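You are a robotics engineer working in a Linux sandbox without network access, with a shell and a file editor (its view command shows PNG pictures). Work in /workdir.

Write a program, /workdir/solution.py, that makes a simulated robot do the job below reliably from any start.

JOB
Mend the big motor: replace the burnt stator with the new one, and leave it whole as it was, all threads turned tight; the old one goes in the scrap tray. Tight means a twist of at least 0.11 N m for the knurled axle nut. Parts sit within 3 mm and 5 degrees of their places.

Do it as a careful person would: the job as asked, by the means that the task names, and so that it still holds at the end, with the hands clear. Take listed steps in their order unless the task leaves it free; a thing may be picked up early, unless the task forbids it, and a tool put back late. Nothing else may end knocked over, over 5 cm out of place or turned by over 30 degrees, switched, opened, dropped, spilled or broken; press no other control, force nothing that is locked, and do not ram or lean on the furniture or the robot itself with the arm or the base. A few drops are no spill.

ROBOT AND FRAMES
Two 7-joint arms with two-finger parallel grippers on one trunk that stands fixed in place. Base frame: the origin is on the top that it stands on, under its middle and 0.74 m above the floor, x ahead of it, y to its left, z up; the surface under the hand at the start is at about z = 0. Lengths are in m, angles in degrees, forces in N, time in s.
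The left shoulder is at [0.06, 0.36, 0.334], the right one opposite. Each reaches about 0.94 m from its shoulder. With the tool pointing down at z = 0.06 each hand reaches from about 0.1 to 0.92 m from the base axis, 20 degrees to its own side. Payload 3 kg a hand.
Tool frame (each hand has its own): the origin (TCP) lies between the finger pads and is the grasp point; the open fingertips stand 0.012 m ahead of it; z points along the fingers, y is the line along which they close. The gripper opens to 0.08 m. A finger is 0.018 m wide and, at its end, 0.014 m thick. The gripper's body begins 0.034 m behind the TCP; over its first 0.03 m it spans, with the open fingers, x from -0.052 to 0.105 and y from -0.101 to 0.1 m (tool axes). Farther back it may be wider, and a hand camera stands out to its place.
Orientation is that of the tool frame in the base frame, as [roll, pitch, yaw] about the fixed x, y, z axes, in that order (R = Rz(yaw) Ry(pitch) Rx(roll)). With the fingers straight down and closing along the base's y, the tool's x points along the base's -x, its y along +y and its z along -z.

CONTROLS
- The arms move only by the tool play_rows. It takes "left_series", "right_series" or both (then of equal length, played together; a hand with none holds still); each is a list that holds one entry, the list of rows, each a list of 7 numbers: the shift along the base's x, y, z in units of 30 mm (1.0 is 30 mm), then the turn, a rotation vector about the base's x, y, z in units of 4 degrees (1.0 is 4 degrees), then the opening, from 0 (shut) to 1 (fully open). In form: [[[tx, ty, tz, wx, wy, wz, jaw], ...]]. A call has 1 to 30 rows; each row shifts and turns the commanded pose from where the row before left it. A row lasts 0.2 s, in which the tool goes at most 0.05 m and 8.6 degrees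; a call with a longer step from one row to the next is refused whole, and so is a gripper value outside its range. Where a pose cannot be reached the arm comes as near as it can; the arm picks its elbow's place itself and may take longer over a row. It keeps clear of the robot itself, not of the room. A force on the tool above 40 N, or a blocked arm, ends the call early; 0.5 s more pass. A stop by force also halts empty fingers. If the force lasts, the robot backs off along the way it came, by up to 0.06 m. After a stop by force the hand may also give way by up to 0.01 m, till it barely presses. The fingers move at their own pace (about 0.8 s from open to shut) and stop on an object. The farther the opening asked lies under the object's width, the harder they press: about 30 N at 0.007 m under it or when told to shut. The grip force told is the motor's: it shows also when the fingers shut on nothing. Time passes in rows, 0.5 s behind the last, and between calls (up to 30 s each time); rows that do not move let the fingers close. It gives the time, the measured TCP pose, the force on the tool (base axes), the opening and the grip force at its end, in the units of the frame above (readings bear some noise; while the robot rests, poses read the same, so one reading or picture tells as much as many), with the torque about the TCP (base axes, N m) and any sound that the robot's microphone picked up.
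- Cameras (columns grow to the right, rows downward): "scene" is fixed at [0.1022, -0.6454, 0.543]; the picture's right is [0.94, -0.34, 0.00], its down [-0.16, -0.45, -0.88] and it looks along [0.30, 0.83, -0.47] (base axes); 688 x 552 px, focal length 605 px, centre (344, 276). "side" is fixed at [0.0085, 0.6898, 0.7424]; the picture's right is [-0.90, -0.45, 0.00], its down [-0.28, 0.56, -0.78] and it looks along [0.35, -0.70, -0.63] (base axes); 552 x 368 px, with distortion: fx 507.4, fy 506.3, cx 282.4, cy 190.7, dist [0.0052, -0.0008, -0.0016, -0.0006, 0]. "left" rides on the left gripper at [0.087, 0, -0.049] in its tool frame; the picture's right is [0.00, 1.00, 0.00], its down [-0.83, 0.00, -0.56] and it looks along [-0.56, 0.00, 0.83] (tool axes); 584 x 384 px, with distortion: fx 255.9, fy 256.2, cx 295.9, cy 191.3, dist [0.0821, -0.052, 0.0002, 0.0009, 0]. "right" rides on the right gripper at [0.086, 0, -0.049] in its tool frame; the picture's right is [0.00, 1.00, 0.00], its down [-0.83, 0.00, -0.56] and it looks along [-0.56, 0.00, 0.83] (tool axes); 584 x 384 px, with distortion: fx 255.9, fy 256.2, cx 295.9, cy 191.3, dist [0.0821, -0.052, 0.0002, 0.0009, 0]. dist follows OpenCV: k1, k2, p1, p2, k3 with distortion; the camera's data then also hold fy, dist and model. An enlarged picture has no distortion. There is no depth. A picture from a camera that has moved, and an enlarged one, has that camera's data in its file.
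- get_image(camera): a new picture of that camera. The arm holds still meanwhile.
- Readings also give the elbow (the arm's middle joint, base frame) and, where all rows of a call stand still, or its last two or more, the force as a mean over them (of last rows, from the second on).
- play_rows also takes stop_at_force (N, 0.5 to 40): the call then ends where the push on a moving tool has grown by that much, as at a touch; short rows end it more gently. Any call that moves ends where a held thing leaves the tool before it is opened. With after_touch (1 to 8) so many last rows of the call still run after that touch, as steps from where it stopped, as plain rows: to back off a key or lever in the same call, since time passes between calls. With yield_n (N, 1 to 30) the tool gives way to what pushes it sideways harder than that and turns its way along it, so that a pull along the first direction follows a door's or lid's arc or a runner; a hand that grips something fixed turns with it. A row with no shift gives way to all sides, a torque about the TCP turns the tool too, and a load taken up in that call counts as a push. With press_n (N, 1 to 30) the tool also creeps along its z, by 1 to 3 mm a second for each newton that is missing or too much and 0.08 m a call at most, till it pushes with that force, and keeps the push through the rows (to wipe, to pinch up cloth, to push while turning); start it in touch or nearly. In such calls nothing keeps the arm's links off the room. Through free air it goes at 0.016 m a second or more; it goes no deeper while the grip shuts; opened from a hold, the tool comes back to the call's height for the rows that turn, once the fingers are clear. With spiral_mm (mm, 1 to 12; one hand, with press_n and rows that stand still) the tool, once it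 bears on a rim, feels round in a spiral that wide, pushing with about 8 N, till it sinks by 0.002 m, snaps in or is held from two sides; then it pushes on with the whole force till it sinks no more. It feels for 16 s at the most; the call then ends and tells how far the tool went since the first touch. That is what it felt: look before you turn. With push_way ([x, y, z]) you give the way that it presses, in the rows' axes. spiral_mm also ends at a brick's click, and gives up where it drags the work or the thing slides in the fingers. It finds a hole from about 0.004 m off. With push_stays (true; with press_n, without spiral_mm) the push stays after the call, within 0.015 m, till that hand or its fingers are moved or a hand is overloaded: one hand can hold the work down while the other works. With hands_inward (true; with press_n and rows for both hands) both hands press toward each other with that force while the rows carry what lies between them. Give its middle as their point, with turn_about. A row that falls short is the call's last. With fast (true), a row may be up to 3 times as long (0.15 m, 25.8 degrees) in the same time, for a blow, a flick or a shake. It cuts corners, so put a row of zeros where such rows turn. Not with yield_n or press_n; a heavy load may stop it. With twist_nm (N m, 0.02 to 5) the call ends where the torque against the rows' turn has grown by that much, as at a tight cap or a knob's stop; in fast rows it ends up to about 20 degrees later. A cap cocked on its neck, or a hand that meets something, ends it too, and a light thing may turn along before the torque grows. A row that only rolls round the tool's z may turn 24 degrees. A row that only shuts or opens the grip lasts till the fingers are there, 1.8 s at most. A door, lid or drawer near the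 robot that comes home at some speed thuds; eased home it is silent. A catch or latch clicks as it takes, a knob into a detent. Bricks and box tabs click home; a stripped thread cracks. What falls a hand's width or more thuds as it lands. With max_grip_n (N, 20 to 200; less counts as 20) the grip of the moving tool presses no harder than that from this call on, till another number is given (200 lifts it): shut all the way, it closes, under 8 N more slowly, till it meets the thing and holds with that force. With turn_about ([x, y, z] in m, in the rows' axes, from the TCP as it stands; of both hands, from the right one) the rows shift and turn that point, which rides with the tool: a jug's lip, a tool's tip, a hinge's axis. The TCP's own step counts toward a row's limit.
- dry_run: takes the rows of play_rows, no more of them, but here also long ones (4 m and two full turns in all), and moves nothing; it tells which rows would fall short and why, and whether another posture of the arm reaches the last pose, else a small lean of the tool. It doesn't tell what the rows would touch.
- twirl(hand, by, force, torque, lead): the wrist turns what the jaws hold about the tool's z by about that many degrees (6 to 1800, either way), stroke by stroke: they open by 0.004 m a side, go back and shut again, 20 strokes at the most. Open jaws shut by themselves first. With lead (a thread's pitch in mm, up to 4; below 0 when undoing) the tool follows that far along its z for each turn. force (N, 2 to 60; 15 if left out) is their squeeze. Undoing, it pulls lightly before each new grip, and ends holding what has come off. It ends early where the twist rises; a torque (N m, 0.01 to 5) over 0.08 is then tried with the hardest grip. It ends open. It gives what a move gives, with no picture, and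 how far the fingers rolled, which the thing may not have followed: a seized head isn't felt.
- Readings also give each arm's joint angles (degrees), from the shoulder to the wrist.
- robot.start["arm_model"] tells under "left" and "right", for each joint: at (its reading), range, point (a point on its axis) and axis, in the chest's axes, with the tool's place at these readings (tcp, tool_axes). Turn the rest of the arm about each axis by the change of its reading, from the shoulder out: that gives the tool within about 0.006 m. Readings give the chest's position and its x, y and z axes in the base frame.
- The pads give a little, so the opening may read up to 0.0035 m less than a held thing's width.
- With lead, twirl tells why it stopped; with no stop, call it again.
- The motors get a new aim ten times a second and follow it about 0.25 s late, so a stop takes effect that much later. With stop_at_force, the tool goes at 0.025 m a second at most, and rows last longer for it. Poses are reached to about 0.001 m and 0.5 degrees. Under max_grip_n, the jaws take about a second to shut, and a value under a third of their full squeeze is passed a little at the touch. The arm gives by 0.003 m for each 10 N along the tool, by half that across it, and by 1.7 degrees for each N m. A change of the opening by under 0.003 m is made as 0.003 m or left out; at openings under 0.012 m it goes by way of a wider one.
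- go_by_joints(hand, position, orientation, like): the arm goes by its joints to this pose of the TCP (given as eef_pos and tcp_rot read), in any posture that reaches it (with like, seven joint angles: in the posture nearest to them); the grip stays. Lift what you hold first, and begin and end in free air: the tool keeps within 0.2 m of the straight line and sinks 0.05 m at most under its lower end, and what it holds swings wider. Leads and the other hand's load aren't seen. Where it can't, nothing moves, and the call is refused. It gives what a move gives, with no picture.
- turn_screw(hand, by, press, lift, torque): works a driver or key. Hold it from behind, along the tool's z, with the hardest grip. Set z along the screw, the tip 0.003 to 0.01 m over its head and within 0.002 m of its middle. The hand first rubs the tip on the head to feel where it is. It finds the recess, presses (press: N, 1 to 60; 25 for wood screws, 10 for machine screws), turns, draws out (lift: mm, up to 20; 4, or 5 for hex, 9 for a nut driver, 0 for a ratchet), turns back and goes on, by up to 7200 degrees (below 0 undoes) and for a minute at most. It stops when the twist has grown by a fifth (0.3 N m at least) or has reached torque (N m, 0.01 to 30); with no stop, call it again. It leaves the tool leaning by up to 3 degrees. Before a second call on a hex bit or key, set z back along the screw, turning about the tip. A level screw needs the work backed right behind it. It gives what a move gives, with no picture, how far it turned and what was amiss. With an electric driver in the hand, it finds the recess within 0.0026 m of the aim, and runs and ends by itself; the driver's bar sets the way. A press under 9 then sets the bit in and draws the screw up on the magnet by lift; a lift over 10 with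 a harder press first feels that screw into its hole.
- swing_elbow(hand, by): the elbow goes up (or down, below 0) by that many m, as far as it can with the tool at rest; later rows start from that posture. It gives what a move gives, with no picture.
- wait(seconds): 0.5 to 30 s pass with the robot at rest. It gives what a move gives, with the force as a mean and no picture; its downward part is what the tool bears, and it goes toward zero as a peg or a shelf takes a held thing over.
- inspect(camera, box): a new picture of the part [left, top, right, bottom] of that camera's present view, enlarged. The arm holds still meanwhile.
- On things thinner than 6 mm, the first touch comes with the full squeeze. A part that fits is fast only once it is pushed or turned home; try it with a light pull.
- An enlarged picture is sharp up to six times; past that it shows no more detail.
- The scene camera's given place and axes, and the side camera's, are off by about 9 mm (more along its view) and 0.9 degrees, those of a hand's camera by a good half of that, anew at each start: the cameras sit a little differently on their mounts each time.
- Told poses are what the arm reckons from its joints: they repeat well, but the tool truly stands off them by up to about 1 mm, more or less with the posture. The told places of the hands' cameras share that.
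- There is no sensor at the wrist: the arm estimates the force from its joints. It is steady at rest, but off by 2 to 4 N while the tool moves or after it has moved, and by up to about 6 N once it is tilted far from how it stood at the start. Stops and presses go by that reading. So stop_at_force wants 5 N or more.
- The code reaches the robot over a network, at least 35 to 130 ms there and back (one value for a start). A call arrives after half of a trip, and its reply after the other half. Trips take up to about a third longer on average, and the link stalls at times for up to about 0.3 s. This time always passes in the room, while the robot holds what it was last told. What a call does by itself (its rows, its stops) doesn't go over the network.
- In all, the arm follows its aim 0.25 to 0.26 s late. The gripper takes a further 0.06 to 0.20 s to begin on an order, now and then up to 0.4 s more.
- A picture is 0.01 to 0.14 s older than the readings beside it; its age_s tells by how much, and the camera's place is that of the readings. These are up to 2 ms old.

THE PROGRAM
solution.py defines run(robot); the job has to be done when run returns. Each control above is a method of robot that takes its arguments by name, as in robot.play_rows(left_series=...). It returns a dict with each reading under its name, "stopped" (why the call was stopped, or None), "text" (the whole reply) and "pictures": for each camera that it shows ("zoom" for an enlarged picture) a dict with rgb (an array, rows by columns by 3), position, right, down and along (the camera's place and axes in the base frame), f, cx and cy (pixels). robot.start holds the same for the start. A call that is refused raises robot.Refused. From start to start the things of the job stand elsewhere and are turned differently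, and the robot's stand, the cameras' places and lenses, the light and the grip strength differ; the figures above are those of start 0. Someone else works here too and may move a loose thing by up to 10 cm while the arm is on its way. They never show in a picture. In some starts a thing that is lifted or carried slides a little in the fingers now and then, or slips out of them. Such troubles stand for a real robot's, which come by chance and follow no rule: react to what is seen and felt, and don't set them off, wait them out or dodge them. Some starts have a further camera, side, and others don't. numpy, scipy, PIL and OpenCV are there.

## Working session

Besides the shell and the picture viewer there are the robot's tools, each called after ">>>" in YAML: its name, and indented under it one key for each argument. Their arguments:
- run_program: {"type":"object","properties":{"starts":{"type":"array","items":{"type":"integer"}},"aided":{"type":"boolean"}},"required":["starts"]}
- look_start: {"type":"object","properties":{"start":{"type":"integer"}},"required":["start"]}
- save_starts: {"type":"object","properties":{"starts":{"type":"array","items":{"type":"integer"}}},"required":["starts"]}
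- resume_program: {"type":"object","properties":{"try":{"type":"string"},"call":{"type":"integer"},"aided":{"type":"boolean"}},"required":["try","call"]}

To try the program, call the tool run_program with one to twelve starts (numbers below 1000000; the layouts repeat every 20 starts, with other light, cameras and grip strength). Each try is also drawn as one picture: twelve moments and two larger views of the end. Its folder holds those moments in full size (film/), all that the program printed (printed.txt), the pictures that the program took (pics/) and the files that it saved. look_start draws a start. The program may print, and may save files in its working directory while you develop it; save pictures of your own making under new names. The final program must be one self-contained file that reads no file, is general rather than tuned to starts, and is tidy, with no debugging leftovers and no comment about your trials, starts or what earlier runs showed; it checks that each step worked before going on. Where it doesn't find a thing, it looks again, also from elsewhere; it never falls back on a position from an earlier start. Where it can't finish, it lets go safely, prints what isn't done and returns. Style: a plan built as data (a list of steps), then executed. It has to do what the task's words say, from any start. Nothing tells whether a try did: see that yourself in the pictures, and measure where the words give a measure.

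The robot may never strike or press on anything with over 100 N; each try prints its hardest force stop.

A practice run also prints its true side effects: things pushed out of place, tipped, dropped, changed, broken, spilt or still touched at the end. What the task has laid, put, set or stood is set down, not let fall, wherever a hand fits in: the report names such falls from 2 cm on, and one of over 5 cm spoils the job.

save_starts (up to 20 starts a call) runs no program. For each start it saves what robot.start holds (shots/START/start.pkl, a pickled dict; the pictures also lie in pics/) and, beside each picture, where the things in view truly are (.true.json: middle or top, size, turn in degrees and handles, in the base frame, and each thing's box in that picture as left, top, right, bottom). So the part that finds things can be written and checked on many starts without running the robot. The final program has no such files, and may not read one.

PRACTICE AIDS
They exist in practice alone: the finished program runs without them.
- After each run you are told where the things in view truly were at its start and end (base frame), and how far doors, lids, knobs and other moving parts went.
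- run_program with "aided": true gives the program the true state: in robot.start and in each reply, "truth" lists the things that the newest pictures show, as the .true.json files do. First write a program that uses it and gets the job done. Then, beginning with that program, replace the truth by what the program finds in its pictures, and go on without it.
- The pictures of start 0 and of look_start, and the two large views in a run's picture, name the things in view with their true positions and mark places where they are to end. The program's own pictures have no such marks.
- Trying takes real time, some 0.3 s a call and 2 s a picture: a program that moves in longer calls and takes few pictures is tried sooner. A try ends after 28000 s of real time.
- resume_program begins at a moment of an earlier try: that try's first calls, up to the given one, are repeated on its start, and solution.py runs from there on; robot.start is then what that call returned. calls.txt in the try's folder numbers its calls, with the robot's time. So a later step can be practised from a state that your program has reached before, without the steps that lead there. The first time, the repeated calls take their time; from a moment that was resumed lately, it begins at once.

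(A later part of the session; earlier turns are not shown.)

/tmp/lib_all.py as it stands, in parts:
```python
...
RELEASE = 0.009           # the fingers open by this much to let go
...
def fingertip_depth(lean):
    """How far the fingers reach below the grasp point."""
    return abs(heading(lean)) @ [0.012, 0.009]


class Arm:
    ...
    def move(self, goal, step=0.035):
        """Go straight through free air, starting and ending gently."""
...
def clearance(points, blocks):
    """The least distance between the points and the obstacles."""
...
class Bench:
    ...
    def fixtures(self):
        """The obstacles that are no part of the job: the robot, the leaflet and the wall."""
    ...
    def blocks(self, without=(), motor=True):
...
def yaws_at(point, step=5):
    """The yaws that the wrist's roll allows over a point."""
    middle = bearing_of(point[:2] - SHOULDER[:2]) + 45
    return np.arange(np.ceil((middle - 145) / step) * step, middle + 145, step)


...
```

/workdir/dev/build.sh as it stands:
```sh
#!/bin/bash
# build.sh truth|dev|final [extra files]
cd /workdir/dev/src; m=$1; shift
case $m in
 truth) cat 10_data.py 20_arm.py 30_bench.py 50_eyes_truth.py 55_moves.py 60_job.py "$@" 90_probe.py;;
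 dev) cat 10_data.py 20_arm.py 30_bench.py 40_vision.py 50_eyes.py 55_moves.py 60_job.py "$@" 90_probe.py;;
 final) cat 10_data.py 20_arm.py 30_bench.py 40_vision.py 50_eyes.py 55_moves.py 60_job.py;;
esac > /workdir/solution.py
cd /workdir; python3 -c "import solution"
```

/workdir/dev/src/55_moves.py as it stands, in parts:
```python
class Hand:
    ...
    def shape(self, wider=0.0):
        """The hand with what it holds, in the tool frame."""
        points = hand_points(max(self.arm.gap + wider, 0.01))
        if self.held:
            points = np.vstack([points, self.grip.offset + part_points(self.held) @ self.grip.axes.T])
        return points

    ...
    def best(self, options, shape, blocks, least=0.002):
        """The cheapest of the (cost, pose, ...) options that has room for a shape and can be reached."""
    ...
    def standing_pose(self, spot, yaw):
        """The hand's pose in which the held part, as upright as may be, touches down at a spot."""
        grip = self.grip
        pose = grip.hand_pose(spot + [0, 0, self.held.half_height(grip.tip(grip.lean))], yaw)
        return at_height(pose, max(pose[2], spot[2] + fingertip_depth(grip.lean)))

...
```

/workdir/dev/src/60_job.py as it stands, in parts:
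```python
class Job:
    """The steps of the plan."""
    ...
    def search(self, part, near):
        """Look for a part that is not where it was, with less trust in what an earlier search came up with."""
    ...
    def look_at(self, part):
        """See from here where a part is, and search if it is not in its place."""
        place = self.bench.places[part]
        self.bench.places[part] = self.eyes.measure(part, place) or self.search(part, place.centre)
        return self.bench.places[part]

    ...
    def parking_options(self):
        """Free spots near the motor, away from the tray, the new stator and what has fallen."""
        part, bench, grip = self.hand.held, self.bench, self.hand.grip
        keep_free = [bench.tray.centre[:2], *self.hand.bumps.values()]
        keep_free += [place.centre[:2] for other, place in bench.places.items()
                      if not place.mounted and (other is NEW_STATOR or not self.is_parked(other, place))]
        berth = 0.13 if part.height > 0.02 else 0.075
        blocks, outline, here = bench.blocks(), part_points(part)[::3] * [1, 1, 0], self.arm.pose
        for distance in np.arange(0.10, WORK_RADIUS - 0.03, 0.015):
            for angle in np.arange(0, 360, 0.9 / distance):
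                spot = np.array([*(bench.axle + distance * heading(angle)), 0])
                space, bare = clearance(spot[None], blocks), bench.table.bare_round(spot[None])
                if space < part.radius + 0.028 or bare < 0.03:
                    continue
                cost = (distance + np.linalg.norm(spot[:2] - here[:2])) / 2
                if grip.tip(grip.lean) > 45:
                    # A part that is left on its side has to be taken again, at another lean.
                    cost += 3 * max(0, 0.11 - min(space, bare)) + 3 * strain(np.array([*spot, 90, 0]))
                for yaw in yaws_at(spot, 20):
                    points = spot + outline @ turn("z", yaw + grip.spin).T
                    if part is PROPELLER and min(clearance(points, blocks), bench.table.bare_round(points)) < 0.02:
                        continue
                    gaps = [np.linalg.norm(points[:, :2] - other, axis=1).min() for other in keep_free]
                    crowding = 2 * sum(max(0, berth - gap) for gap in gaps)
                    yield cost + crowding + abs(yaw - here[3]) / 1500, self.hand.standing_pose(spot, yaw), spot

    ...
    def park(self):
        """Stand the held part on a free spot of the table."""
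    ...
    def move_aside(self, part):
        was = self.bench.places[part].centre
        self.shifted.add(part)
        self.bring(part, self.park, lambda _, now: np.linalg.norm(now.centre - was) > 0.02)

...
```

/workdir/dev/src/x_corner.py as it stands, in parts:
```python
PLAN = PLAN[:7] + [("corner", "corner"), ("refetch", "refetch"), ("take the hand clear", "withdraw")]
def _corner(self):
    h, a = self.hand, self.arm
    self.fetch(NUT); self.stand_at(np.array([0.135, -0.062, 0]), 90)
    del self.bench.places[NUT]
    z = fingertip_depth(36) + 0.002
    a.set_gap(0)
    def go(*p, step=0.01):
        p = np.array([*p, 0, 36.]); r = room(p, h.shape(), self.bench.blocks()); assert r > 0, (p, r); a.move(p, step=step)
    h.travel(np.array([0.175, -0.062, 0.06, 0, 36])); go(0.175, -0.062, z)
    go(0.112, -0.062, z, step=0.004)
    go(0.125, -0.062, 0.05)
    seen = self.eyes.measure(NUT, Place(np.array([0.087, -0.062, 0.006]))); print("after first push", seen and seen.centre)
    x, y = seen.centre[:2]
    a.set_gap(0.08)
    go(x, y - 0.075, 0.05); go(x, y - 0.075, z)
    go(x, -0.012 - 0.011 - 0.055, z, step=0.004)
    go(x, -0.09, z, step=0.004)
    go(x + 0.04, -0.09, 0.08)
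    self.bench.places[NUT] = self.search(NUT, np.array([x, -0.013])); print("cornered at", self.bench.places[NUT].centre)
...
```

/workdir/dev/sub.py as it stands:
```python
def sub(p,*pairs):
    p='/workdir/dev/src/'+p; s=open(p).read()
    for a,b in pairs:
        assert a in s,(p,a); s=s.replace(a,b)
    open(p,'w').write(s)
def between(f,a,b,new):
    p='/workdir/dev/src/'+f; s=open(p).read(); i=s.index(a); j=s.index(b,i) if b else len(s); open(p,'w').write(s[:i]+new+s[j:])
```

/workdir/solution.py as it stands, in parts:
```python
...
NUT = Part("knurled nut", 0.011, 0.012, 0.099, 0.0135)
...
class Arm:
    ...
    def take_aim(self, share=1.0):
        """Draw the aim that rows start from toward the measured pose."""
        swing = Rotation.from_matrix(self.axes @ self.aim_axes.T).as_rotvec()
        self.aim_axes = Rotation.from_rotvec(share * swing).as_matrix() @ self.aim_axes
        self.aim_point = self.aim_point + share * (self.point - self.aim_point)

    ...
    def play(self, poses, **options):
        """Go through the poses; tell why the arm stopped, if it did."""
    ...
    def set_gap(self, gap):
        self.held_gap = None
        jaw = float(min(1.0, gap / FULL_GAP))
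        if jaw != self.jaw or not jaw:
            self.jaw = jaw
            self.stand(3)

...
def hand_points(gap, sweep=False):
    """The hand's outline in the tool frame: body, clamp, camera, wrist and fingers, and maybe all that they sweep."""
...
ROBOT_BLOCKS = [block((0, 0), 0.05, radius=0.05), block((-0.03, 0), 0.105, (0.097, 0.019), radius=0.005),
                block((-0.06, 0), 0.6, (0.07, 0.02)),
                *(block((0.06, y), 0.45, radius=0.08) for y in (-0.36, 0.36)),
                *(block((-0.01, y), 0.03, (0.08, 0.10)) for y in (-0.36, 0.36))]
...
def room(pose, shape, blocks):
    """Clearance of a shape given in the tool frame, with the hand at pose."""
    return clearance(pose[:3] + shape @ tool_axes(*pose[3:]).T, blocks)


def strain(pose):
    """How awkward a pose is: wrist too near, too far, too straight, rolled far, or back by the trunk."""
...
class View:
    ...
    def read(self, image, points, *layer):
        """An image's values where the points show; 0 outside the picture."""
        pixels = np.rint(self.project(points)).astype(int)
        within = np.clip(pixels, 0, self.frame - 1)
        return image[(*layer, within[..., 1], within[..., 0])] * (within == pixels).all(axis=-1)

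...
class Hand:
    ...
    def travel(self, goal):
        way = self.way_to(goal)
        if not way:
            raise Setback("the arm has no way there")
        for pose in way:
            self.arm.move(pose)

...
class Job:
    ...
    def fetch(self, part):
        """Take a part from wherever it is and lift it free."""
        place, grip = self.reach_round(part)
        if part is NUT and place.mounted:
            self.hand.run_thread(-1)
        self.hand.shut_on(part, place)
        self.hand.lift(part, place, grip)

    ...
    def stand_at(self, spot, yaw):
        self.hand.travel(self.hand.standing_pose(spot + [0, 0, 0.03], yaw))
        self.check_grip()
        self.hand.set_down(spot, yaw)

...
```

```bash
cd /workdir; tail -16 runs/046_start102/trace.txt | cut -c1-330; grep -a "after first" runs/046_start102/log.txt
```

```text
 150 t= 341.0 play_rows play<feel<set_down<stand_at                  p=[0.1349, -0.0621, 0.0134] r=[-180.0, 0.0, -89.9] F=[0.3, 0.5, 0.2] Mz=0.1 gap=0.0207 g=35.1 q=[59, 19, 0, 160, -70, 0, 40] stopped in row 11 (right hand): the force on the tool changed by as much as was asked; the commanded pose now  
 151 t= 342.4 play_rows stand<set_gap<let_go<set_down                p=[0.1349, -0.062, 0.0134] r=[-180.0, 0.0, -89.9] F=[0.4, 0.8, 0.4] Mz=0.11 gap=0.0296 g=0.1 q=[59, 19, 0, 160, -70, 0, 40]  
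 152 t= 344.0 play_rows play<move<let_go<set_down                    p=[0.1346, -0.0622, 0.0586] r=[-180.0, 0.0, -89.9] F=[1.6, 0.5, 0.0] Mz=-0.12 gap=0.0296 g=0.1 q=[34, 6, 31, 169, -34, 6, 9]  
 153 t= 345.5 play_rows stand<set_gap<_corner<attempt                p=[0.1345, -0.0622, 0.0586] r=[-180.0, 0.0, -89.9] F=[1.5, 0.4, 0.1] Mz=-0.13 gap=0.0 g=26.7 q=[34, 6, 31, 169, -34, 6, 9]  
 154 dry_run 
 155 t= 346.9 play_rows play<move<travel<_corner                     p=[0.1344, -0.0622, 0.0897] r=[180.0, 0.1, -89.8] F=[1.4, 0.0, 0.7] Mz=0.02 gap=0.0 g=27.7 q=[29, -6, 53, 171, 22, 13, -29]  
 156 t= 350.5 play_rows play<move<travel<_corner                     p=[0.1753, -0.0623, 0.0894] r=[-179.8, -36.2, 179.9] F=[-0.4, 0.5, 1.5] Mz=-0.02 gap=0.0 g=27.6 q=[2, 8, 52, 156, 32, 44, 27]  
 157 t= 351.7 play_rows play<move<travel<_corner                     p=[0.1748, -0.0619, 0.0597] r=[-179.8, -36.2, -179.9] F=[0.8, -0.1, 0.6] Mz=0.29 gap=0.0 g=27.5 q=[5, 17, 48, 155, 26, 37, 30]  
 158 t= 353.7 play_rows play<move<go<_corner                         p=[0.1747, -0.0621, 0.017] r=[179.8, -36.0, 179.8] F=[1.1, 0.5, 1.1] Mz=0.21 gap=0.0 g=27.6 q=[10, 27, 41, 154, 21, 29, 31]  
 159 t= 357.9 play_rows play<move<go<_corner                         p=[0.1156, -0.0615, 0.0196] r=[179.7, -35.9, 179.7] F=[7.9, 0.3, 12.8] Mz=0.17 gap=0.0 g=27.1 q=[11, 27, 48, 159, 27, 22, 32]  
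 160 t= 359.2 play_rows play<move<go<_corner                         p=[0.1143, -0.061, 0.0195] r=[-179.8, -35.7, -179.9] F=[13.2, 0.3, 20.1] Mz=0.13 gap=0.0 g=27.4 q=[12, 27, 48, 159, 27, 22, 33]  
 161 t= 361.7 play_rows stand<set_gap<back_off<attempt               p=[0.1138, -0.0613, 0.0195] r=[-179.8, -35.7, -179.9] F=[1.1, 0.6, 1.8] Mz=0.03 gap=0.01 g=0.0 q=[12, 27, 48, 159, 27, 22, 33]  
 162 t= 368.3 play_rows play<feel<back_off<attempt                   p=[0.1088, -0.062, 0.1316] r=[-179.8, -35.7, -179.9] F=[1.2, 0.5, 1.1] Mz=0.13 gap=0.01 g=0.1 q=[1, -17, 68, 160, 57, 62, 20]  
 163 t= 370.0 play_rows play<feel<back_off<attempt                   p=[0.1088, -0.0619, 0.1547] r=[-179.8, -35.7, -179.9] F=[1.9, 0.3, 0.6] Mz=-0.05 gap=0.01 g=0.1 q=[5, -24, 62, 160, 57, 69, 21]  
 164 dry_run 
 165 t= 371.5 play_rows play<move<withdraw<attempt                   p=[0.109, -0.0621, 0.2208] r=[179.8, -36.0, -179.3] F=[1.4, -0.2, 1.1] Mz=-0.05 gap=0.01 g=0.1 q=[11, -36, 52, 158, 54, 84, 24]  
```

```bash
cd /workdir/dev; python3 - <<'E'
from sub import sub
sub('x_corner.py',("    go(0.112, -0.062, z, step=0.004)\n","    a.play(np.linspace(a.pose, [0.112, -0.062, z, 0, 36], 25)[1:], stop_at_force=8); a.take_aim()\n"),
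("def _corner(self):\n    h, a = self.hand, self.arm\n    self.fetch(NUT); self.stand_at(np.array([0.135, -0.062, 0]), 90)","def _corner(self):\n    h, a = self.hand, self.arm\n    self.fetch(NUT); self.stand_at(np.array([0.092, -0.075, 0]), 30)"))
s=open('src/x_corner.py').read()
i=s.index("    a.set_gap(0)\n"); j=s.index("    def go")
s=s[:i]+s[j:]
i=s.index("    h.travel(np.array([0.175"); j=s.index("    a.set_gap(0.08)")
s=s[:i]+"    x, y = 0.088, -0.09; h.travel(np.array([x, y - 0.075, 0.06, 0, 36]))\n"+s[j:]
s=s.replace("np.array([0.092, -0.075, 0]), 30","np.array([0.088, -0.09, 0]), 60")
open('src/x_corner.py','w').write(s); print(s)
E
./build.sh dev x_corner.py; python3 - <<'E'
import sys; sys.path.insert(0,'/workdir')
from solution import *
for yaw in range(0,181,15): print(yaw, round(room(np.array([0.088,-0.09,0.0135,yaw,0]),hand_points(0.03),ROBOT_BLOCKS),4), round(strain(np.array([0.088,-0.09,0.0135,yaw,0])),2))
E
```

```text
PLAN = PLAN[:7] + [("corner", "corner"), ("refetch", "refetch"), ("take the hand clear", "withdraw")]
def _corner(self):
    h, a = self.hand, self.arm
    self.fetch(NUT); self.stand_at(np.array([0.088, -0.09, 0]), 60)
    del self.bench.places[NUT]
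    z = fingertip_depth(36) + 0.002
    def go(*p, step=0.01):
        p = np.array([*p, 0, 36.]); r = room(p, h.shape(), self.bench.blocks()); assert r > 0, (p, r); a.move(p, step=step)
    x, y = 0.088, -0.09; h.travel(np.array([x, y - 0.075, 0.06, 0, 36]))
    a.set_gap(0.08)
    go(x, y - 0.075, 0.05); go(x, y - 0.075, z)
    go(x, -0.012 - 0.011 - 0.055, z, step=0.004)
    go(x, -0.09, z, step=0.004)
    go(x + 0.04, -0.09, 0.08)
    self.bench.places[NUT] = self.search(NUT, np.array([x, -0.013])); print("cornered at", self.bench.places[NUT].centre)
def _refetch(self):
    self.move_aside(NUT); print("ends at", self.bench.places[NUT].centre)
    self.fetch(NUT); self.park()
Job.corner, Job.refetch = _corner, _refetch
_off = Job.take_off
def _o(self, part):
    self.hand.bumps.update({k: np.array(p) for k, p in enumerate([(0.12, 0.0), (0.2, 0.0), (0.12, -0.1), (0.22, -0.1), (0.15, 0.04)])})
    _off(self, part); self.hand.bumps.clear()
Job.take_off = _o

0 -0.005 0.29
15 -0.005 0.26
30 -0.005 0.26
45 -0.005 0.26
60 -0.005 0.26
75 -0.0005 0.26
90 0.01 0.26
105 0.0171 0.26
120 0.015 0.26
135 0.0165 0.26
150 0.0187 0.26
165 0.0037 0.26
180 -0.005 0.26
```

```bash
cd /workdir/dev; cat > src/x_corner.py <<'E'

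PLAN = PLAN[:7] + [("corner", "corner"), ("refetch", "refetch"), ("take the hand clear", "withdraw")]
def _corner(self):
    h, a = self.hand, self.arm
    self.fetch(NUT); spot = np.array([0.087, 0.09, 0])
    pose, = h.best([(0, h.standing_pose(spot, yaw)) for yaw in yaws_at(spot)], h.shape(RELEASE), self.bench.blocks(), 0.008)
    self.stand_at(spot, pose[3]); x, y = self.look_at(NUT).centre[:2]
    z = fingertip_depth(36) + 0.002
    def go(*p, step=0.01):
        p = np.array([*p, 0, 36.]); r = room(p, h.shape(), self.bench.blocks([NUT])); assert r > 0, (p, r); a.move(p, step=step)
    h.travel(np.array([x, y + 0.075, 0.06, 0, 36]))
    a.set_gap(0.08)
    go(x, y + 0.075, z)
    go(x, 0.012 + 0.011 + 0.055, z, step=0.004)
    go(x, 0.09, z, step=0.004)
    go(x, 0.09, 0.06)
    self.bench.places[NUT] = self.search(NUT, np.array([x, 0.013])); print("cornered at", self.bench.places[NUT].centre)
def _refetch(self):
    self.move_aside(NUT); print("ends at", self.bench.places[NUT].centre)
    self.fetch(NUT); self.park()
Job.corner, Job.refetch = _corner, _refetch
_off = Job.take_off
def _o(self, part):
    self.hand.bumps.update({k: np.array(p) for k, p in enumerate([(0.12, 0.0), (0.2, 0.0), (0.12, 0.1), (0.2, 0.15), (0.15, 0.25)])})
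    _off(self, part); self.hand.bumps.clear()
Job.take_off = _o
E
./build.sh dev x_corner.py
```

```text
(no output)
```

>>> run_program:
  starts: [101]
  aided: true

```text
start 101: the program ran to its end; ended at 442 s after 215 calls; force stops 0; side effects: none; picture: runs/047_start101/film.png
truly, at the start (base frame, m): new stator middle [0.31, -0.095, 0.007], turned 17.0 degrees; motor bell middle [0.291, 0.078, 0.07], turned -90.0 degrees; large black propeller middle [0.291, 0.077, 0.108], turned -90.0 degrees; lift scrap top [0.173, -0.12, 0.004], turned -106.0 degrees; motor leaflet middle [0.59, -0.021, 0.133], turned -95.0 degrees
truly, at the end (base frame, m): new stator middle [0.31, -0.095, 0.007], turned 17.0 degrees; motor bell middle [0.291, 0.077, 0.07], turned -90.0 degrees; red spacer middle [0.291, 0.078, 0.092], turned -90.0 degrees; knurled axle nut middle [0.164, 0.094, 0.006], turned -168.0 degrees; large black propeller middle [0.378, 0.174, 0.024], turned -80.0 degrees; burnt stator middle [0.291, 0.078, 0.056], turned -90.0 degrees; lift scrap top [0.173, -0.12, 0.004], turned -106.0 degrees; scrap tray middle [0.173, -0.12, 0.014], turned -106.0 degrees
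8 cornered at [0.0874 0.014  0.006 ]
9 ends at [0.1005 0.0776 0.006 ]
calls 215, pictures 35, real 142 s, cpu 27 s
```

```bash
cd /workdir; sed -n '/^step 9/,$p' runs/047_start101/log.txt | cut -c1-200; tail -34 runs/047_start101/trace.txt | head -22 | cut -c1-200
```

```text
step 9: refetch
  .measure knurled nut 0.39
  .place 182 knurled nut (array([0.088, 0.014, 0.006]), -1, 0, False) ([0.087, 0.014, 0.006], -169.0, 0)
  .measure knurled nut 0.65
  .place 195 knurled nut (array([0.1005, 0.0776, 0.006 ]), 2, 0, False) ([0.099, 0.077, 0.006], -168.0, 0)
ends at [0.1005 0.0776 0.006 ]
  .measure knurled nut 0.63
  .place 201 knurled nut (array([0.1   , 0.0773, 0.006 ]), 2, 0, False) ([0.099, 0.077, 0.006], -168.0, 0)
  .in_hand knurled nut (array([0., 0., 0.]), np.float64(0.0))
  .truehand knurled nut [-0.3808  0.4954 -0.3993] 0
step 10: take the hand clear
done: the motor is whole again with the new stator, and the burnt one is in the tray
 182 inspect 
 183 t= 392.6 play_rows play<move<lower_round<reach_round            p=[0.0885, 0.0397, 0.0337] r=[179.7, -36.0, -179.7] F=[1.1, 1.3, 1.8] Mz=0.05 gap=0.0799 g=0.1 q=[25, 31, 46, 146, 26, 26, 44]  
 184 t= 394.7 play_rows play<feel<lower_round<reach_round            p=[0.0889, 0.0397, 0.0171] r=[-179.7, -36.0, 179.9] F=[0.7, -0.5, 3.1] Mz=-0.06 gap=0.0799 g=0.1 q=[27, 34, 43, 145, 25, 24, 44]  
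 185 t= 396.7 play_rows stand<set_gap<shut_on<fetch                  p=[0.0885, 0.0401, 0.0172] r=[179.8, -36.0, -179.8] F=[1.1, 0.6, 3.9] Mz=-0.02 gap=0.0207 g=42.5 q=[27, 34, 43, 145, 25, 24, 43]  
 186 t= 398.1 play_rows play<feel<lift<fetch                         p=[0.0887, 0.0396, 0.0321] r=[179.8, -36.0, -179.8] F=[0.3, 2.0, -0.6] Mz=0.0 gap=0.0207 g=41.9 q=[26, 31, 45, 146, 26, 26, 44]  
 187 dry_run 
 188 dry_run 
 189 t= 401.9 play_rows play<move<travel<stand_at                    p=[0.0881, 0.0399, 0.1364] r=[-179.8, -36.1, 179.7] F=[-0.9, -0.4, -0.4] Mz=-0.08 gap=0.0207 g=41.9 q=[12, 8, 61, 148, 40, 45, 42] 
 190 t= 403.3 play_rows play<move<travel<stand_at                    p=[0.1021, 0.0778, 0.1361] r=[-179.9, -36.1, 179.8] F=[-1.4, -0.7, 1.5] Mz=-0.13 gap=0.0207 g=41.9 q=[15, 16, 57, 142, 30, 44, 49] 
 191 t= 404.9 play_rows play<move<travel<stand_at                    p=[0.1023, 0.0777, 0.0458] r=[-179.9, -36.1, 179.8] F=[0.6, 1.2, 0.1] Mz=0.02 gap=0.0207 g=42.6 q=[26, 33, 45, 140, 21, 30, 50]  
 192 t= 407.8 play_rows play<feel<set_down<stand_at                  p=[0.1017, 0.0777, 0.017] r=[-179.8, -36.1, 179.8] F=[0.9, 0.7, 0.9] Mz=-0.02 gap=0.0207 g=42.1 q=[29, 37, 42, 138, 19, 27, 49] sto
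 193 t= 409.2 play_rows stand<set_gap<let_go<set_down                p=[0.1017, 0.0777, 0.017] r=[-179.8, -36.1, 179.8] F=[1.0, 1.0, 0.6] Mz=-0.03 gap=0.0296 g=0.0 q=[29, 37, 42, 138, 19, 27, 49]  
 194 t= 410.9 play_rows play<move<let_go<set_down                    p=[0.1026, 0.0775, 0.0622] r=[-179.8, -36.1, 179.7] F=[1.1, 1.2, 1.1] Mz=-0.09 gap=0.0296 g=0.2 q=[24, 30, 47, 140, 22, 32, 50]  
 195 inspect 
 196 dry_run 
 197 dry_run 
 198 t= 412.8 play_rows play<move<travel<hover_over                  p=[0.102, 0.0775, 0.0899] r=[-179.8, -36.1, 179.8] F=[-0.1, 1.1, 0.5] Mz=0.01 gap=0.0296 g=0.1 q=[21, 25, 51, 141, 25, 36, 50]  
 199 t= 419.4 play_rows play<move<travel<hover_over                  p=[0.0994, 0.078, 0.09] r=[179.9, 0.1, 20.0] F=[1.1, -0.7, 1.4] Mz=0.06 gap=0.0296 g=0.1 q=[14, 28, 62, 144, -51, 32, -78]  
 200 t= 420.6 play_rows play<move<travel<hover_over                  p=[0.1003, 0.0778, 0.0698] r=[179.9, 0.1, 20.1] F=[0.5, -1.0, 1.5] Mz=0.06 gap=0.0296 g=0.0 q=[19, 30, 57, 143, -56, 31, -76]  
 201 inspect 
 202 t= 422.3 play_rows stand<set_gap<lower_round<reach_round        p=[0.1003, 0.0777, 0.0696] r=[179.9, 0.1, 20.1] F=[0.5, -1.0, 1.6] Mz=0.08 gap=0.0388 g=0.1 q=[19, 30, 56, 143, -56, 30, -76]  
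 203 t= 423.8 play_rows play<move<lower_round<reach_round            p=[0.0992, 0.0771, 0.0338] r=[180.0, 0.1, 20.0] F=[1.1, -1.1, 2.0] Mz=-0.07 gap=0.0388 g=0.0 q=[26, 35, 48, 141, -63, 28, -70]  
```

```bash
cd /workdir/dev; python3 - <<'E'
from sub import sub
sub('60_job.py',("""        \"\"\"Free spots near the motor, away from the tray, the new stator and what has fallen.\"\"\"""",
"""        \"\"\"Free spots near the motor, away from the fixtures, the tray, the new stator and what has fallen.\"\"\""""),
("""                cost = (distance + np.linalg.norm(spot[:2] - here[:2])) / 2
""","""                cost = (distance + np.linalg.norm(spot[:2] - here[:2])) / 2
                cost += 1.5 * max(0, 0.1 - clearance(spot[None], bench.fixtures()))
"""))
E
./build.sh dev
```

```text
(no output)
```

>>> run_program:
  starts: [110,111,112,113,115,116,118,119,122,126,134,137]

```text
start 110: the program ran to its end; ended at 851 s after 443 calls; force stops 0; side effects: none; picture: runs/048_start110/film.png
truly, at the start (base frame, m): new stator middle [0.197, 0.014, 0.007], turned 17.0 degrees; motor bell middle [0.241, 0.128, 0.07], turned -90.0 degrees; large black propeller middle [0.241, 0.128, 0.108], turned -90.0 degrees; lift scrap top [0.339, -0.14, 0.004], turned -79.0 degrees; motor leaflet middle [0.52, 0.211, 0.133], turned -81.0 degrees; scrap tray middle [0.339, -0.14, 0.014], turned -79.0 degrees
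truly, at the end (base frame, m): new stator middle [0.241, 0.127, 0.056], turned 120.0 degrees; motor bell middle [0.241, 0.128, 0.07], turned -89.0 degrees; large black propeller middle [0.241, 0.128, 0.108], turned -90.0 degrees; burnt stator middle [0.34, -0.139, 0.011], turned -151.0 degrees; lift scrap top [0.339, -0.14, 0.004], turned -79.0 degrees; scrap tray middle [0.339, -0.14, 0.014], turned -79.0 degrees; motor leaflet middle [0.52, 0.211, 0.133], turned -81.0 degrees; main board middle [0.276, -0.442, 0.019], turned -2.0 degrees
calls 443, pictures 80, real 376 s, cpu 30 s

start 111: the program ran to its end; ended at 988 s after 487 calls; force stops 0; side effects: none; picture: runs/048_start111/film.png
truly, at the start (base frame, m): new stator middle [0.112, -0.069, 0.007], turned 47.0 degrees; motor bell middle [0.241, 0.128, 0.07], turned -90.0 degrees; large black propeller middle [0.241, 0.127, 0.108], turned -90.0 degrees; lift scrap top [0.222, -0.124, 0.004], turned -87.0 degrees; motor leaflet middle [0.493, 0.248, 0.133], turned -104.0 degrees
truly, at the end (base frame, m): new stator middle [0.241, 0.128, 0.056], turned 90.0 degrees; motor bell middle [0.24, 0.127, 0.07], turned -61.0 degrees; large black propeller middle [0.24, 0.127, 0.108], turned -90.0 degrees; burnt stator middle [0.222, -0.124, 0.011], turned -157.0 degrees; lift scrap top [0.222, -0.124, 0.004], turned -87.0 degrees; scrap tray middle [0.222, -0.124, 0.014], turned -87.0 degrees; main board middle [0.276, -0.443, 0.019], turned -2.0 degrees; motor leaflet middle [0.535, 0.242, 0.133], turned -94.0 degrees
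19 propeller: the arm fell short
19 propeller: something lies where it was to stand
calls 487, pictures 82, real 434 s, cpu 49 s

start 112: the program ran to its end; ended at 939 s after 483 calls; force stops 0; side effects: none; picture: runs/048_start112/film.png
truly, at the start (base frame, m): new stator middle [0.33, 0.057, 0.007], turned 31.0 degrees; motor bell middle [0.241, 0.178, 0.07], turned -90.0 degrees; large black propeller middle [0.241, 0.177, 0.108], turned -90.0 degrees; lift scrap top [0.268, -0.074, 0.004], turned -133.0 degrees; motor leaflet middle [0.536, 0.159, 0.133], turned -85.0 degrees
truly, at the end (base frame, m): new stator middle [0.241, 0.177, 0.056], turned 30.0 degrees; motor bell middle [0.241, 0.178, 0.07], turned -119.0 degrees; large black propeller middle [0.241, 0.178, 0.108], turned -90.0 degrees; burnt stator middle [0.27, -0.074, 0.011], turned -87.0 degrees; lift scrap top [0.268, -0.074, 0.004], turned -133.0 degrees; scrap tray middle [0.268, -0.074, 0.014], turned -133.0 degrees; motor leaflet middle [0.536, 0.159, 0.133], turned -85.0 degrees; main board middle [0.276, -0.393, 0.019], turned -2.0 degrees
calls 483, pictures 91, real 474 s, cpu 84 s

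start 113: the program ran to its end; ended at 1809 s after 1067 calls; force stops 0; side effects: none; picture: runs/048_start113/film.png
truly, at the start (base frame, m): new stator middle [0.26, -0.054, 0.007], turned -130.0 degrees; motor bell middle [0.241, 0.128, 0.07], turned -90.0 degrees; large black propeller middle [0.241, 0.127, 0.108], turned -90.0 degrees; lift scrap top [0.232, -0.175, 0.004], turned -113.0 degrees; motor leaflet middle [0.519, 0.175, 0.133], turned -95.0 degrees
truly, at the end (base frame, m): new stator middle [0.241, 0.127, 0.056], turned -89.0 degrees; motor bell middle [0.24, 0.127, 0.07], turned -90.0 degrees; large black propeller middle [0.24, 0.127, 0.108], turned -90.0 degrees; burnt stator middle [0.233, -0.174, 0.011], turned 176.0 degrees; lift scrap top [0.232, -0.175, 0.004], turned -113.0 degrees; scrap tray middle [0.232, -0.175, 0.014], turned -113.0 degrees; main board middle [0.276, -0.443, 0.019], turned -2.0 degrees; motor leaflet middle [0.519, 0.175, 0.133], turned -95.0 degrees
9 bell: it slipped out of the fingers
calls 1067, pictures 158, real 1385 s, cpu 729 s

start 115: the program ran to its end; ended at 849 s after 422 calls; force stops 0; side effects: none; picture: runs/048_start115/film.png
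truly, at the start (base frame, m): new stator middle [0.124, -0.051, 0.007], turned 111.0 degrees; motor bell middle [0.291, 0.128, 0.07], turned -90.0 degrees; large black propeller middle [0.291, 0.127, 0.108], turned -90.0 degrees; lift scrap top [0.268, -0.135, 0.004], turned -125.0 degrees; motor leaflet middle [0.547, 0.033, 0.133], turned -74.0 degrees
truly, at the end (base frame, m): new stator middle [0.291, 0.128, 0.056], turned 180.0 degrees; motor bell middle [0.291, 0.128, 0.07], turned -91.0 degrees; large black propeller middle [0.291, 0.128, 0.108], turned -90.0 degrees; burnt stator middle [0.266, -0.136, 0.011], turned -126.0 degrees; lift scrap top [0.268, -0.135, 0.004], turned -125.0 degrees; scrap tray middle [0.268, -0.135, 0.014], turned -125.0 degrees; motor leaflet middle [0.547, 0.033, 0.133], turned -74.0 degrees; main board middle [0.326, -0.443, 0.019], turned -2.0 degrees
calls 422, pictures 74, real 355 s, cpu 27 s

start 116: the program ran to its end; ended at 934 s after 497 calls; force stops 0; side effects: none; picture: runs/048_start116/film.png
truly, at the start (base frame, m): new stator middle [0.295, -0.088, 0.007], turned 84.0 degrees; motor bell middle [0.291, 0.078, 0.07], turned -90.0 degrees; large black propeller middle [0.291, 0.078, 0.108], turned -90.0 degrees; lift scrap top [0.158, -0.134, 0.004], turned -127.0 degrees; motor leaflet middle [0.499, 0.112, 0.133], turned -70.0 degrees
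truly, at the end (base frame, m): new stator middle [0.291, 0.078, 0.056], turned -180.0 degrees; motor bell middle [0.291, 0.078, 0.07], turned -90.0 degrees; large black propeller middle [0.291, 0.078, 0.108], turned -90.0 degrees; burnt stator middle [0.159, -0.135, 0.011], turned -89.0 degrees; lift scrap top [0.158, -0.134, 0.004], turned -127.0 degrees; scrap tray middle [0.158, -0.134, 0.014], turned -127.0 degrees; motor leaflet middle [0.499, 0.112, 0.133], turned -70.0 degrees
9 bell: it slipped out of the fingers
18 knurled nut: it slipped out of the fingers
calls 497, pictures 95, real 446 s, cpu 56 s

start 118: the program ran to its end; ended at 863 s after 465 calls; force stops 1, the hardest at 40 N; side effects: none; picture: runs/048_start118/film.png
truly, at the start (base frame, m): new stator middle [0.252, -0.138, 0.007], turned 165.0 degrees; motor bell middle [0.291, 0.128, 0.07], turned -90.0 degrees; large black propeller middle [0.291, 0.127, 0.108], turned -90.0 degrees; lift scrap top [0.355, -0.025, 0.004], turned -27.0 degrees; motor leaflet middle [0.583, -0.012, 0.133], turned -91.0 degrees; scrap tray middle [0.355, -0.025, 0.014], turned -27.0 degrees
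truly, at the end (base frame, m): new stator middle [0.291, 0.127, 0.056], turned -180.0 degrees; motor bell middle [0.292, 0.127, 0.07], turned -92.0 degrees; large black propeller middle [0.292, 0.127, 0.108], turned -91.0 degrees; burnt stator middle [0.357, -0.024, 0.011], turned -117.0 degrees; lift scrap top [0.355, -0.025, 0.004], turned -27.0 degrees; scrap tray middle [0.355, -0.025, 0.014], turned -27.0 degrees; motor leaflet middle [0.583, -0.012, 0.133], turned -91.0 degrees
calls 465, pictures 88, real 390 s, cpu 35 s

start 119: the program ran to its end; ended at 895 s after 470 calls; force stops 0; side effects: none; picture: runs/048_start119/film.png
truly, at the start (base frame, m): new stator middle [0.331, 0.057, 0.007], turned -137.0 degrees; motor bell middle [0.291, 0.228, 0.07], turned -90.0 degrees; large black propeller middle [0.291, 0.228, 0.108], turned -90.0 degrees; lift scrap top [0.168, -0.025, 0.004], turned -75.0 degrees; motor leaflet middle [0.548, 0.256, 0.133], turned -85.0 degrees
truly, at the end (base frame, m): new stator middle [0.291, 0.228, 0.056], turned -150.0 degrees; motor bell middle [0.291, 0.228, 0.07], turned -30.0 degrees; large black propeller middle [0.291, 0.228, 0.108], turned -90.0 degrees; burnt stator middle [0.167, -0.027, 0.011], turned -70.0 degrees; lift scrap top [0.168, -0.025, 0.004], turned -75.0 degrees; scrap tray middle [0.168, -0.025, 0.014], turned -75.0 degrees; motor leaflet middle [0.548, 0.256, 0.133], turned -85.0 degrees
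10 bearing: it slipped out of the fingers
16 bell: it slipped out of the fingers
calls 470, pictures 83, real 398 s, cpu 38 s

start 122: the program ran to its end; ended at 988 s after 500 calls; force stops 0; side effects: none; picture: runs/048_start122/film.png
truly, at the start (base frame, m): new stator middle [0.273, 0.089, 0.007], turned -86.0 degrees; motor bell middle [0.291, 0.228, 0.07], turned -90.0 degrees; large black propeller middle [0.291, 0.228, 0.108], turned -90.0 degrees; lift scrap top [0.368, 0.02, 0.004], turned -90.0 degrees; motor leaflet middle [0.491, 0.321, 0.133], turned -99.0 degrees; scrap tray middle [0.368, 0.02, 0.014], turned -90.0 degrees
truly, at the end (base frame, m): new stator middle [0.291, 0.228, 0.056], turned -60.0 degrees; motor bell middle [0.291, 0.227, 0.07], turned -91.0 degrees; large black propeller middle [0.291, 0.227, 0.108], turned -90.0 degrees; burnt stator middle [0.37, 0.021, 0.011], turned -55.0 degrees; lift scrap top [0.368, 0.02, 0.004], turned -90.0 degrees; scrap tray middle [0.368, 0.02, 0.014], turned -90.0 degrees; motor leaflet middle [0.491, 0.321, 0.133], turned -99.0 degrees
9 bell: it slipped out of the fingers
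10 bearing: it slipped out of the fingers
12 burnt stator: it slipped out of the fingers
calls 500, pictures 88, real 466 s, cpu 57 s

start 126: the program ran to its end; ended at 856 s after 425 calls; force stops 0; side effects: none; picture: runs/048_start126/film.png
truly, at the start (base frame, m): new stator middle [0.098, -0.04, 0.007], turned -47.0 degrees; motor bell middle [0.191, 0.178, 0.07], turned -90.0 degrees; large black propeller middle [0.191, 0.178, 0.108], turned -90.0 degrees; lift scrap top [0.225, -0.014, 0.004], turned -84.0 degrees; motor leaflet middle [0.432, 0.133, 0.133], turned -81.0 degrees; scrap tray middle [0.225, -0.014, 0.014], turned -84.0 degrees
truly, at the end (base frame, m): new stator middle [0.191, 0.177, 0.056], turned -30.0 degrees; motor bell middle [0.191, 0.177, 0.07], turned -119.0 degrees; large black propeller middle [0.191, 0.177, 0.108], turned -90.0 degrees; burnt stator middle [0.227, -0.015, 0.011], turned -119.0 degrees; lift scrap top [0.225, -0.014, 0.004], turned -84.0 degrees; scrap tray middle [0.225, -0.014, 0.014], turned -84.0 degrees; motor leaflet middle [0.432, 0.133, 0.133], turned -81.0 degrees
calls 425, pictures 74, real 363 s, cpu 24 s

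start 134: the program ran to its end; ended at 1270 s after 431 calls; force stops 0; side effects: none; picture: runs/048_start134/film.png
truly, at the start (base frame, m): new stator middle [0.186, 0.064, 0.007], turned -61.0 degrees; motor bell middle [0.191, 0.228, 0.07], turned -90.0 degrees; large black propeller middle [0.191, 0.227, 0.108], turned -90.0 degrees; lift scrap top [0.237, -0.051, 0.004], turned -107.0 degrees; motor leaflet middle [0.412, 0.321, 0.133], turned -76.0 degrees
truly, at the end (base frame, m): new stator middle [0.191, 0.228, 0.056], turned -120.0 degrees; motor bell middle [0.192, 0.227, 0.07], turned -90.0 degrees; large black propeller middle [0.192, 0.227, 0.108], turned -90.0 degrees; burnt stator middle [0.237, -0.05, 0.011], turned -128.0 degrees; lift scrap top [0.238, -0.051, 0.004], turned -107.0 degrees; scrap tray middle [0.238, -0.051, 0.014], turned -107.0 degrees; motor leaflet middle [0.412, 0.321, 0.133], turned -76.0 degrees
calls 431, pictures 72, real 465 s, cpu 25 s

start 137: the program ran to its end; ended at 886 s after 444 calls; force stops 0; side effects: none; picture: runs/048_start137/film.png
truly, at the start (base frame, m): new stator middle [0.124, 0.126, 0.007], turned -16.0 degrees; motor bell middle [0.291, 0.278, 0.07], turned -90.0 degrees; large black propeller middle [0.291, 0.278, 0.108], turned -90.0 degrees; lift scrap top [0.234, 0.033, 0.004], turned 158.0 degrees; motor leaflet middle [0.595, 0.194, 0.133], turned -90.0 degrees
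truly, at the end (base frame, m): new stator middle [0.291, 0.277, 0.056], turned -31.0 degrees; motor bell middle [0.291, 0.277, 0.07], turned -89.0 degrees; large black propeller middle [0.291, 0.277, 0.108], turned -90.0 degrees; burnt stator middle [0.234, 0.032, 0.011], turned 0.0 degrees; lift scrap top [0.234, 0.033, 0.004], turned 158.0 degrees; scrap tray middle [0.234, 0.033, 0.014], turned 158.0 degrees; motor leaflet middle [0.595, 0.194, 0.133], turned -90.0 degrees
calls 444, pictures 74, real 369 s, cpu 26 s
```

```bash
cd /workdir/runs; sed -n '/^step 19/,/^step 20/p' 048_start111/log.txt | cut -c1-170; grep -a "survey\|propeller" 048_start111/log.txt | head -12 | cut -c1-330; n=$(grep -a "\.place .* propeller" 048_start111/log.txt | sed -n 3p | awk '{print $2}'); awk -v n=$n '$1>=n-4 && $1<=n+32' 048_start111/trace.txt | cut -c1-215
```

```text
step 19: push on the propeller
  .measure propeller 0.06
  .place 382 propeller None None
  looking for the propeller
  .measure propeller 0.65
  .place 388 propeller (array([0.2036, 0.324 , 0.0235]), 26, 0, False) None
  .measure propeller 0.22
  .place 389 propeller None None
  .measure propeller 0.12
  .place 390 propeller None None
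  .measure propeller 0.68
  .place 395 propeller (array([0.2043, 0.3237, 0.0235]), 26, 0, False) None
  .measure propeller 0.63
  .place 400 propeller (array([0.2046, 0.3236, 0.0235]), 25, 0, False) None
  propeller: the arm fell short
  propeller: something lies where it was to stand
  .measure propeller 0.67
  .place 431 propeller (array([ 0.3832, -0.0674,  0.0235]), -9, 0, False) None
  .measure propeller 0.64
  .place 437 propeller (array([ 0.3829, -0.0667,  0.0235]), -9, 0, False) None
  .in_hand propeller (array([0., 0., 0.]), np.float64(0.0))
  .in_hand propeller (array([0., 0., 0.]), np.float64(0.0))
  .measure propeller 0.65
  .place 454 propeller (array([0.2399, 0.1275, 0.1085]), 0, 0, True) None
  .measure propeller 0.64
  .place 467 propeller (array([0.2399, 0.1275, 0.1085]), 0, 0, True) None
step 20: see that the burnt stator lies in the tray
  .survey 1 Place(centre=array([0.394, 0.266, 0.   ]), yaw=-14.0, tip=0.0, mounted=False, score=1.0) Place(centre=array([ 0.214, -0.13 ,  0.   ]), yaw=-80.0, tip=0.0, mounted=False, score=1.0) [0.23  0.126 0.   ] 0.7000000000000008
  .survey 1 Place(centre=array([0.398, 0.266, 0.   ]), yaw=-12.0, tip=0.0, mounted=False, score=1.0) Place(centre=array([ 0.222, -0.122,  0.   ]), yaw=-80.0, tip=0.0, mounted=False, score=1.0) [0.238 0.13  0.   ] 0.6920000000000008
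step 6: pull off the propeller
  .measure propeller 0.66
  .place 93 propeller (array([0.2399, 0.1275, 0.1085]), 0, 0, True) None
  .in_hand propeller (array([0., 0., 0.]), np.float64(0.0))
  .measure propeller 0.62
  .place 107 propeller (array([0.2779, 0.2986, 0.0235]), 30, 0, False) None
step 19: push on the propeller
  .measure propeller 0.06
  .place 382 propeller None None
  looking for the propeller
 378 dry_run 
 379 dry_run 
 380 t= 825.1 play_rows play<move<travel<hover_over                  p=[0.2787, 0.2992, 0.1556] r=[-179.9, -0.1, -59.9] F=[-0.5, -1.0, -0.5] Mz=-0.11 gap=0.0331 g=0.0 q=[43, 42, 34, 90, -27, 55, -32]  
 381 t= 826.8 play_rows play<move<travel<hover_over                  p=[0.2782, 0.2989, 0.0697] r=[-179.9, -0.1, -60.0] F=[-1.4, -1.6, 0.0] Mz=-0.1 gap=0.0331 g=0.0 q=[46, 50, 30, 90, -31, 48, -30]  
 382 inspect 
 383 dry_run 
 384 dry_run 
 385 t= 831.5 play_rows play<move<travel<aim_camera                  p=[0.2773, 0.2983, 0.3514] r=[-179.9, 0.0, -59.9] F=[-0.5, -0.8, -0.4] Mz=-0.06 gap=0.0331 g=0.1 q=[42, 31, 39, 78, -19, 76, -37]  
 386 t= 833.5 play_rows play<move<travel<aim_camera                  p=[0.2783, 0.256, 0.3507] r=[-179.8, 0.1, -89.8] F=[-0.9, 0.3, 0.7] Mz=-0.16 gap=0.0331 g=0.1 q=[40, 21, 35, 91, -13, 71, -11]  
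 387 inspect 
 388 inspect 
 389 inspect 
 390 inspect 
 391 dry_run 
 392 dry_run 
 393 t= 851.9 play_rows play<move<travel<aim_camera                  p=[0.2718, 0.3233, 0.3509] r=[179.9, -18.1, -180.0] F=[-0.8, -0.9, 0.4] Mz=-0.12 gap=0.0331 g=0.1 q=[53, 39, 24, 61, 2, 86, 73]  
 394 t= 854.1 play_rows play<move<travel<aim_camera                  p=[0.2717, 0.3237, 0.157] r=[179.9, -18.1, -179.9] F=[-0.5, -1.4, 0.4] Mz=-0.21 gap=0.0331 g=0.0 q=[51, 47, 23, 77, 0, 64, 69]  
 395 inspect 
 396 dry_run 
 397 dry_run 
 398 t= 857.6 play_rows play<move<travel<hover_over                  p=[0.2047, 0.3239, 0.1568] r=[180.0, -36.0, 115.5] F=[-1.3, -3.1, 0.2] Mz=-0.4 gap=0.0331 g=0.0 q=[50, 35, 30, 110, 33, 13, 104]  
 399 t= 859.3 play_rows play<move<travel<hover_over                  p=[0.2044, 0.3235, 0.0698] r=[180.0, -35.9, 115.6] F=[-0.5, -2.2, -0.1] Mz=-0.33 gap=0.0331 g=0.0 q=[49, 47, 31, 107, 34, 6, 98]  
 400 inspect 
 401 t= 861.3 play_rows stand<set_gap<lower_round<reach_round        p=[0.2046, 0.3234, 0.0699] r=[180.0, -35.9, 115.6] F=[-0.5, -2.1, -0.2] Mz=-0.33 gap=0.0739 g=0.1 q=[49, 47, 31, 107, 34, 6, 98]  
 402 t= 864.8 play_rows play<feel<lower_round<reach_round            p=[0.2047, 0.3235, 0.0213] r=[180.0, -35.9, 115.6] F=[-0.6, -3.9, 0.0] Mz=-0.39 gap=0.0739 g=0.0 q=[49, 54, 32, 103, 33, 2, 94]  
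 403 t= 866.6 play_rows stand<set_gap<shut_on<fetch                  p=[0.2049, 0.3235, 0.0212] r=[179.9, -35.9, 115.6] F=[-1.0, -3.7, 0.2] Mz=-0.42 gap=0.0374 g=38.9 q=[49, 54, 32, 103, 33, 2, 94]  
 404 t= 868.1 play_rows play<feel<lift<fetch                         p=[0.2048, 0.3238, 0.036] r=[180.0, -35.9, 115.6] F=[-0.7, -1.7, -1.8] Mz=-0.27 gap=0.0374 g=39.1 q=[49, 52, 32, 104, 34, 3, 95]  
 405 dry_run 
 406 dry_run 
 407 t= 871.7 play_rows play<move<travel<stand_at                    p=[0.2047, 0.3237, 0.0514] r=[179.9, -35.9, 115.6] F=[-1.2, -2.6, -1.0] Mz=-0.24 gap=0.0374 g=39.0 q=[49, 49, 31, 105, 34, 4, 96]  
 408 t= 875.2 play_rows play<move<travel<stand_at                    p=[0.2479, 0.2572, 0.0523] r=[179.8, -35.7, -161.6] F=[8.9, -2.8, 1.7] Mz=-0.84 gap=0.0374 g=39.3 q=[43, 58, 30, 79, 0, 71, 48]  
 409 t= 876.6 play_rows play<move<travel<stand_at                    p=[0.2464, 0.2568, 0.0525] r=[179.9, -35.7, -161.0] F=[19.1, -6.0, 2.9] Mz=-1.44 gap=0.0374 g=39.0 q=[43, 58, 30, 79, 0, 72, 47]  
 410 t= 882.9 play_rows play<feel<back_off<bring                     p=[0.2349, 0.2572, 0.1582] r=[-178.9, -35.8, -159.4] F=[3.6, -1.4, -3.0] Mz=-0.52 gap=0.0377 g=39.4 q=[43, 48, 33, 80, 2, 81, 50]  
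 411 dry_run 
 412 dry_run 
 413 dry_run 
 414 t= 886.7 play_rows play<move<travel<stand_at                    p=[0.2373, 0.2587, 0.1599] r=[179.0, -36.3, -158.9] F=[1.0, -1.3, -0.6] Mz=-0.16 gap=0.0377 g=39.4 q=[42, 48, 33, 80, 3, 80, 49]  
```

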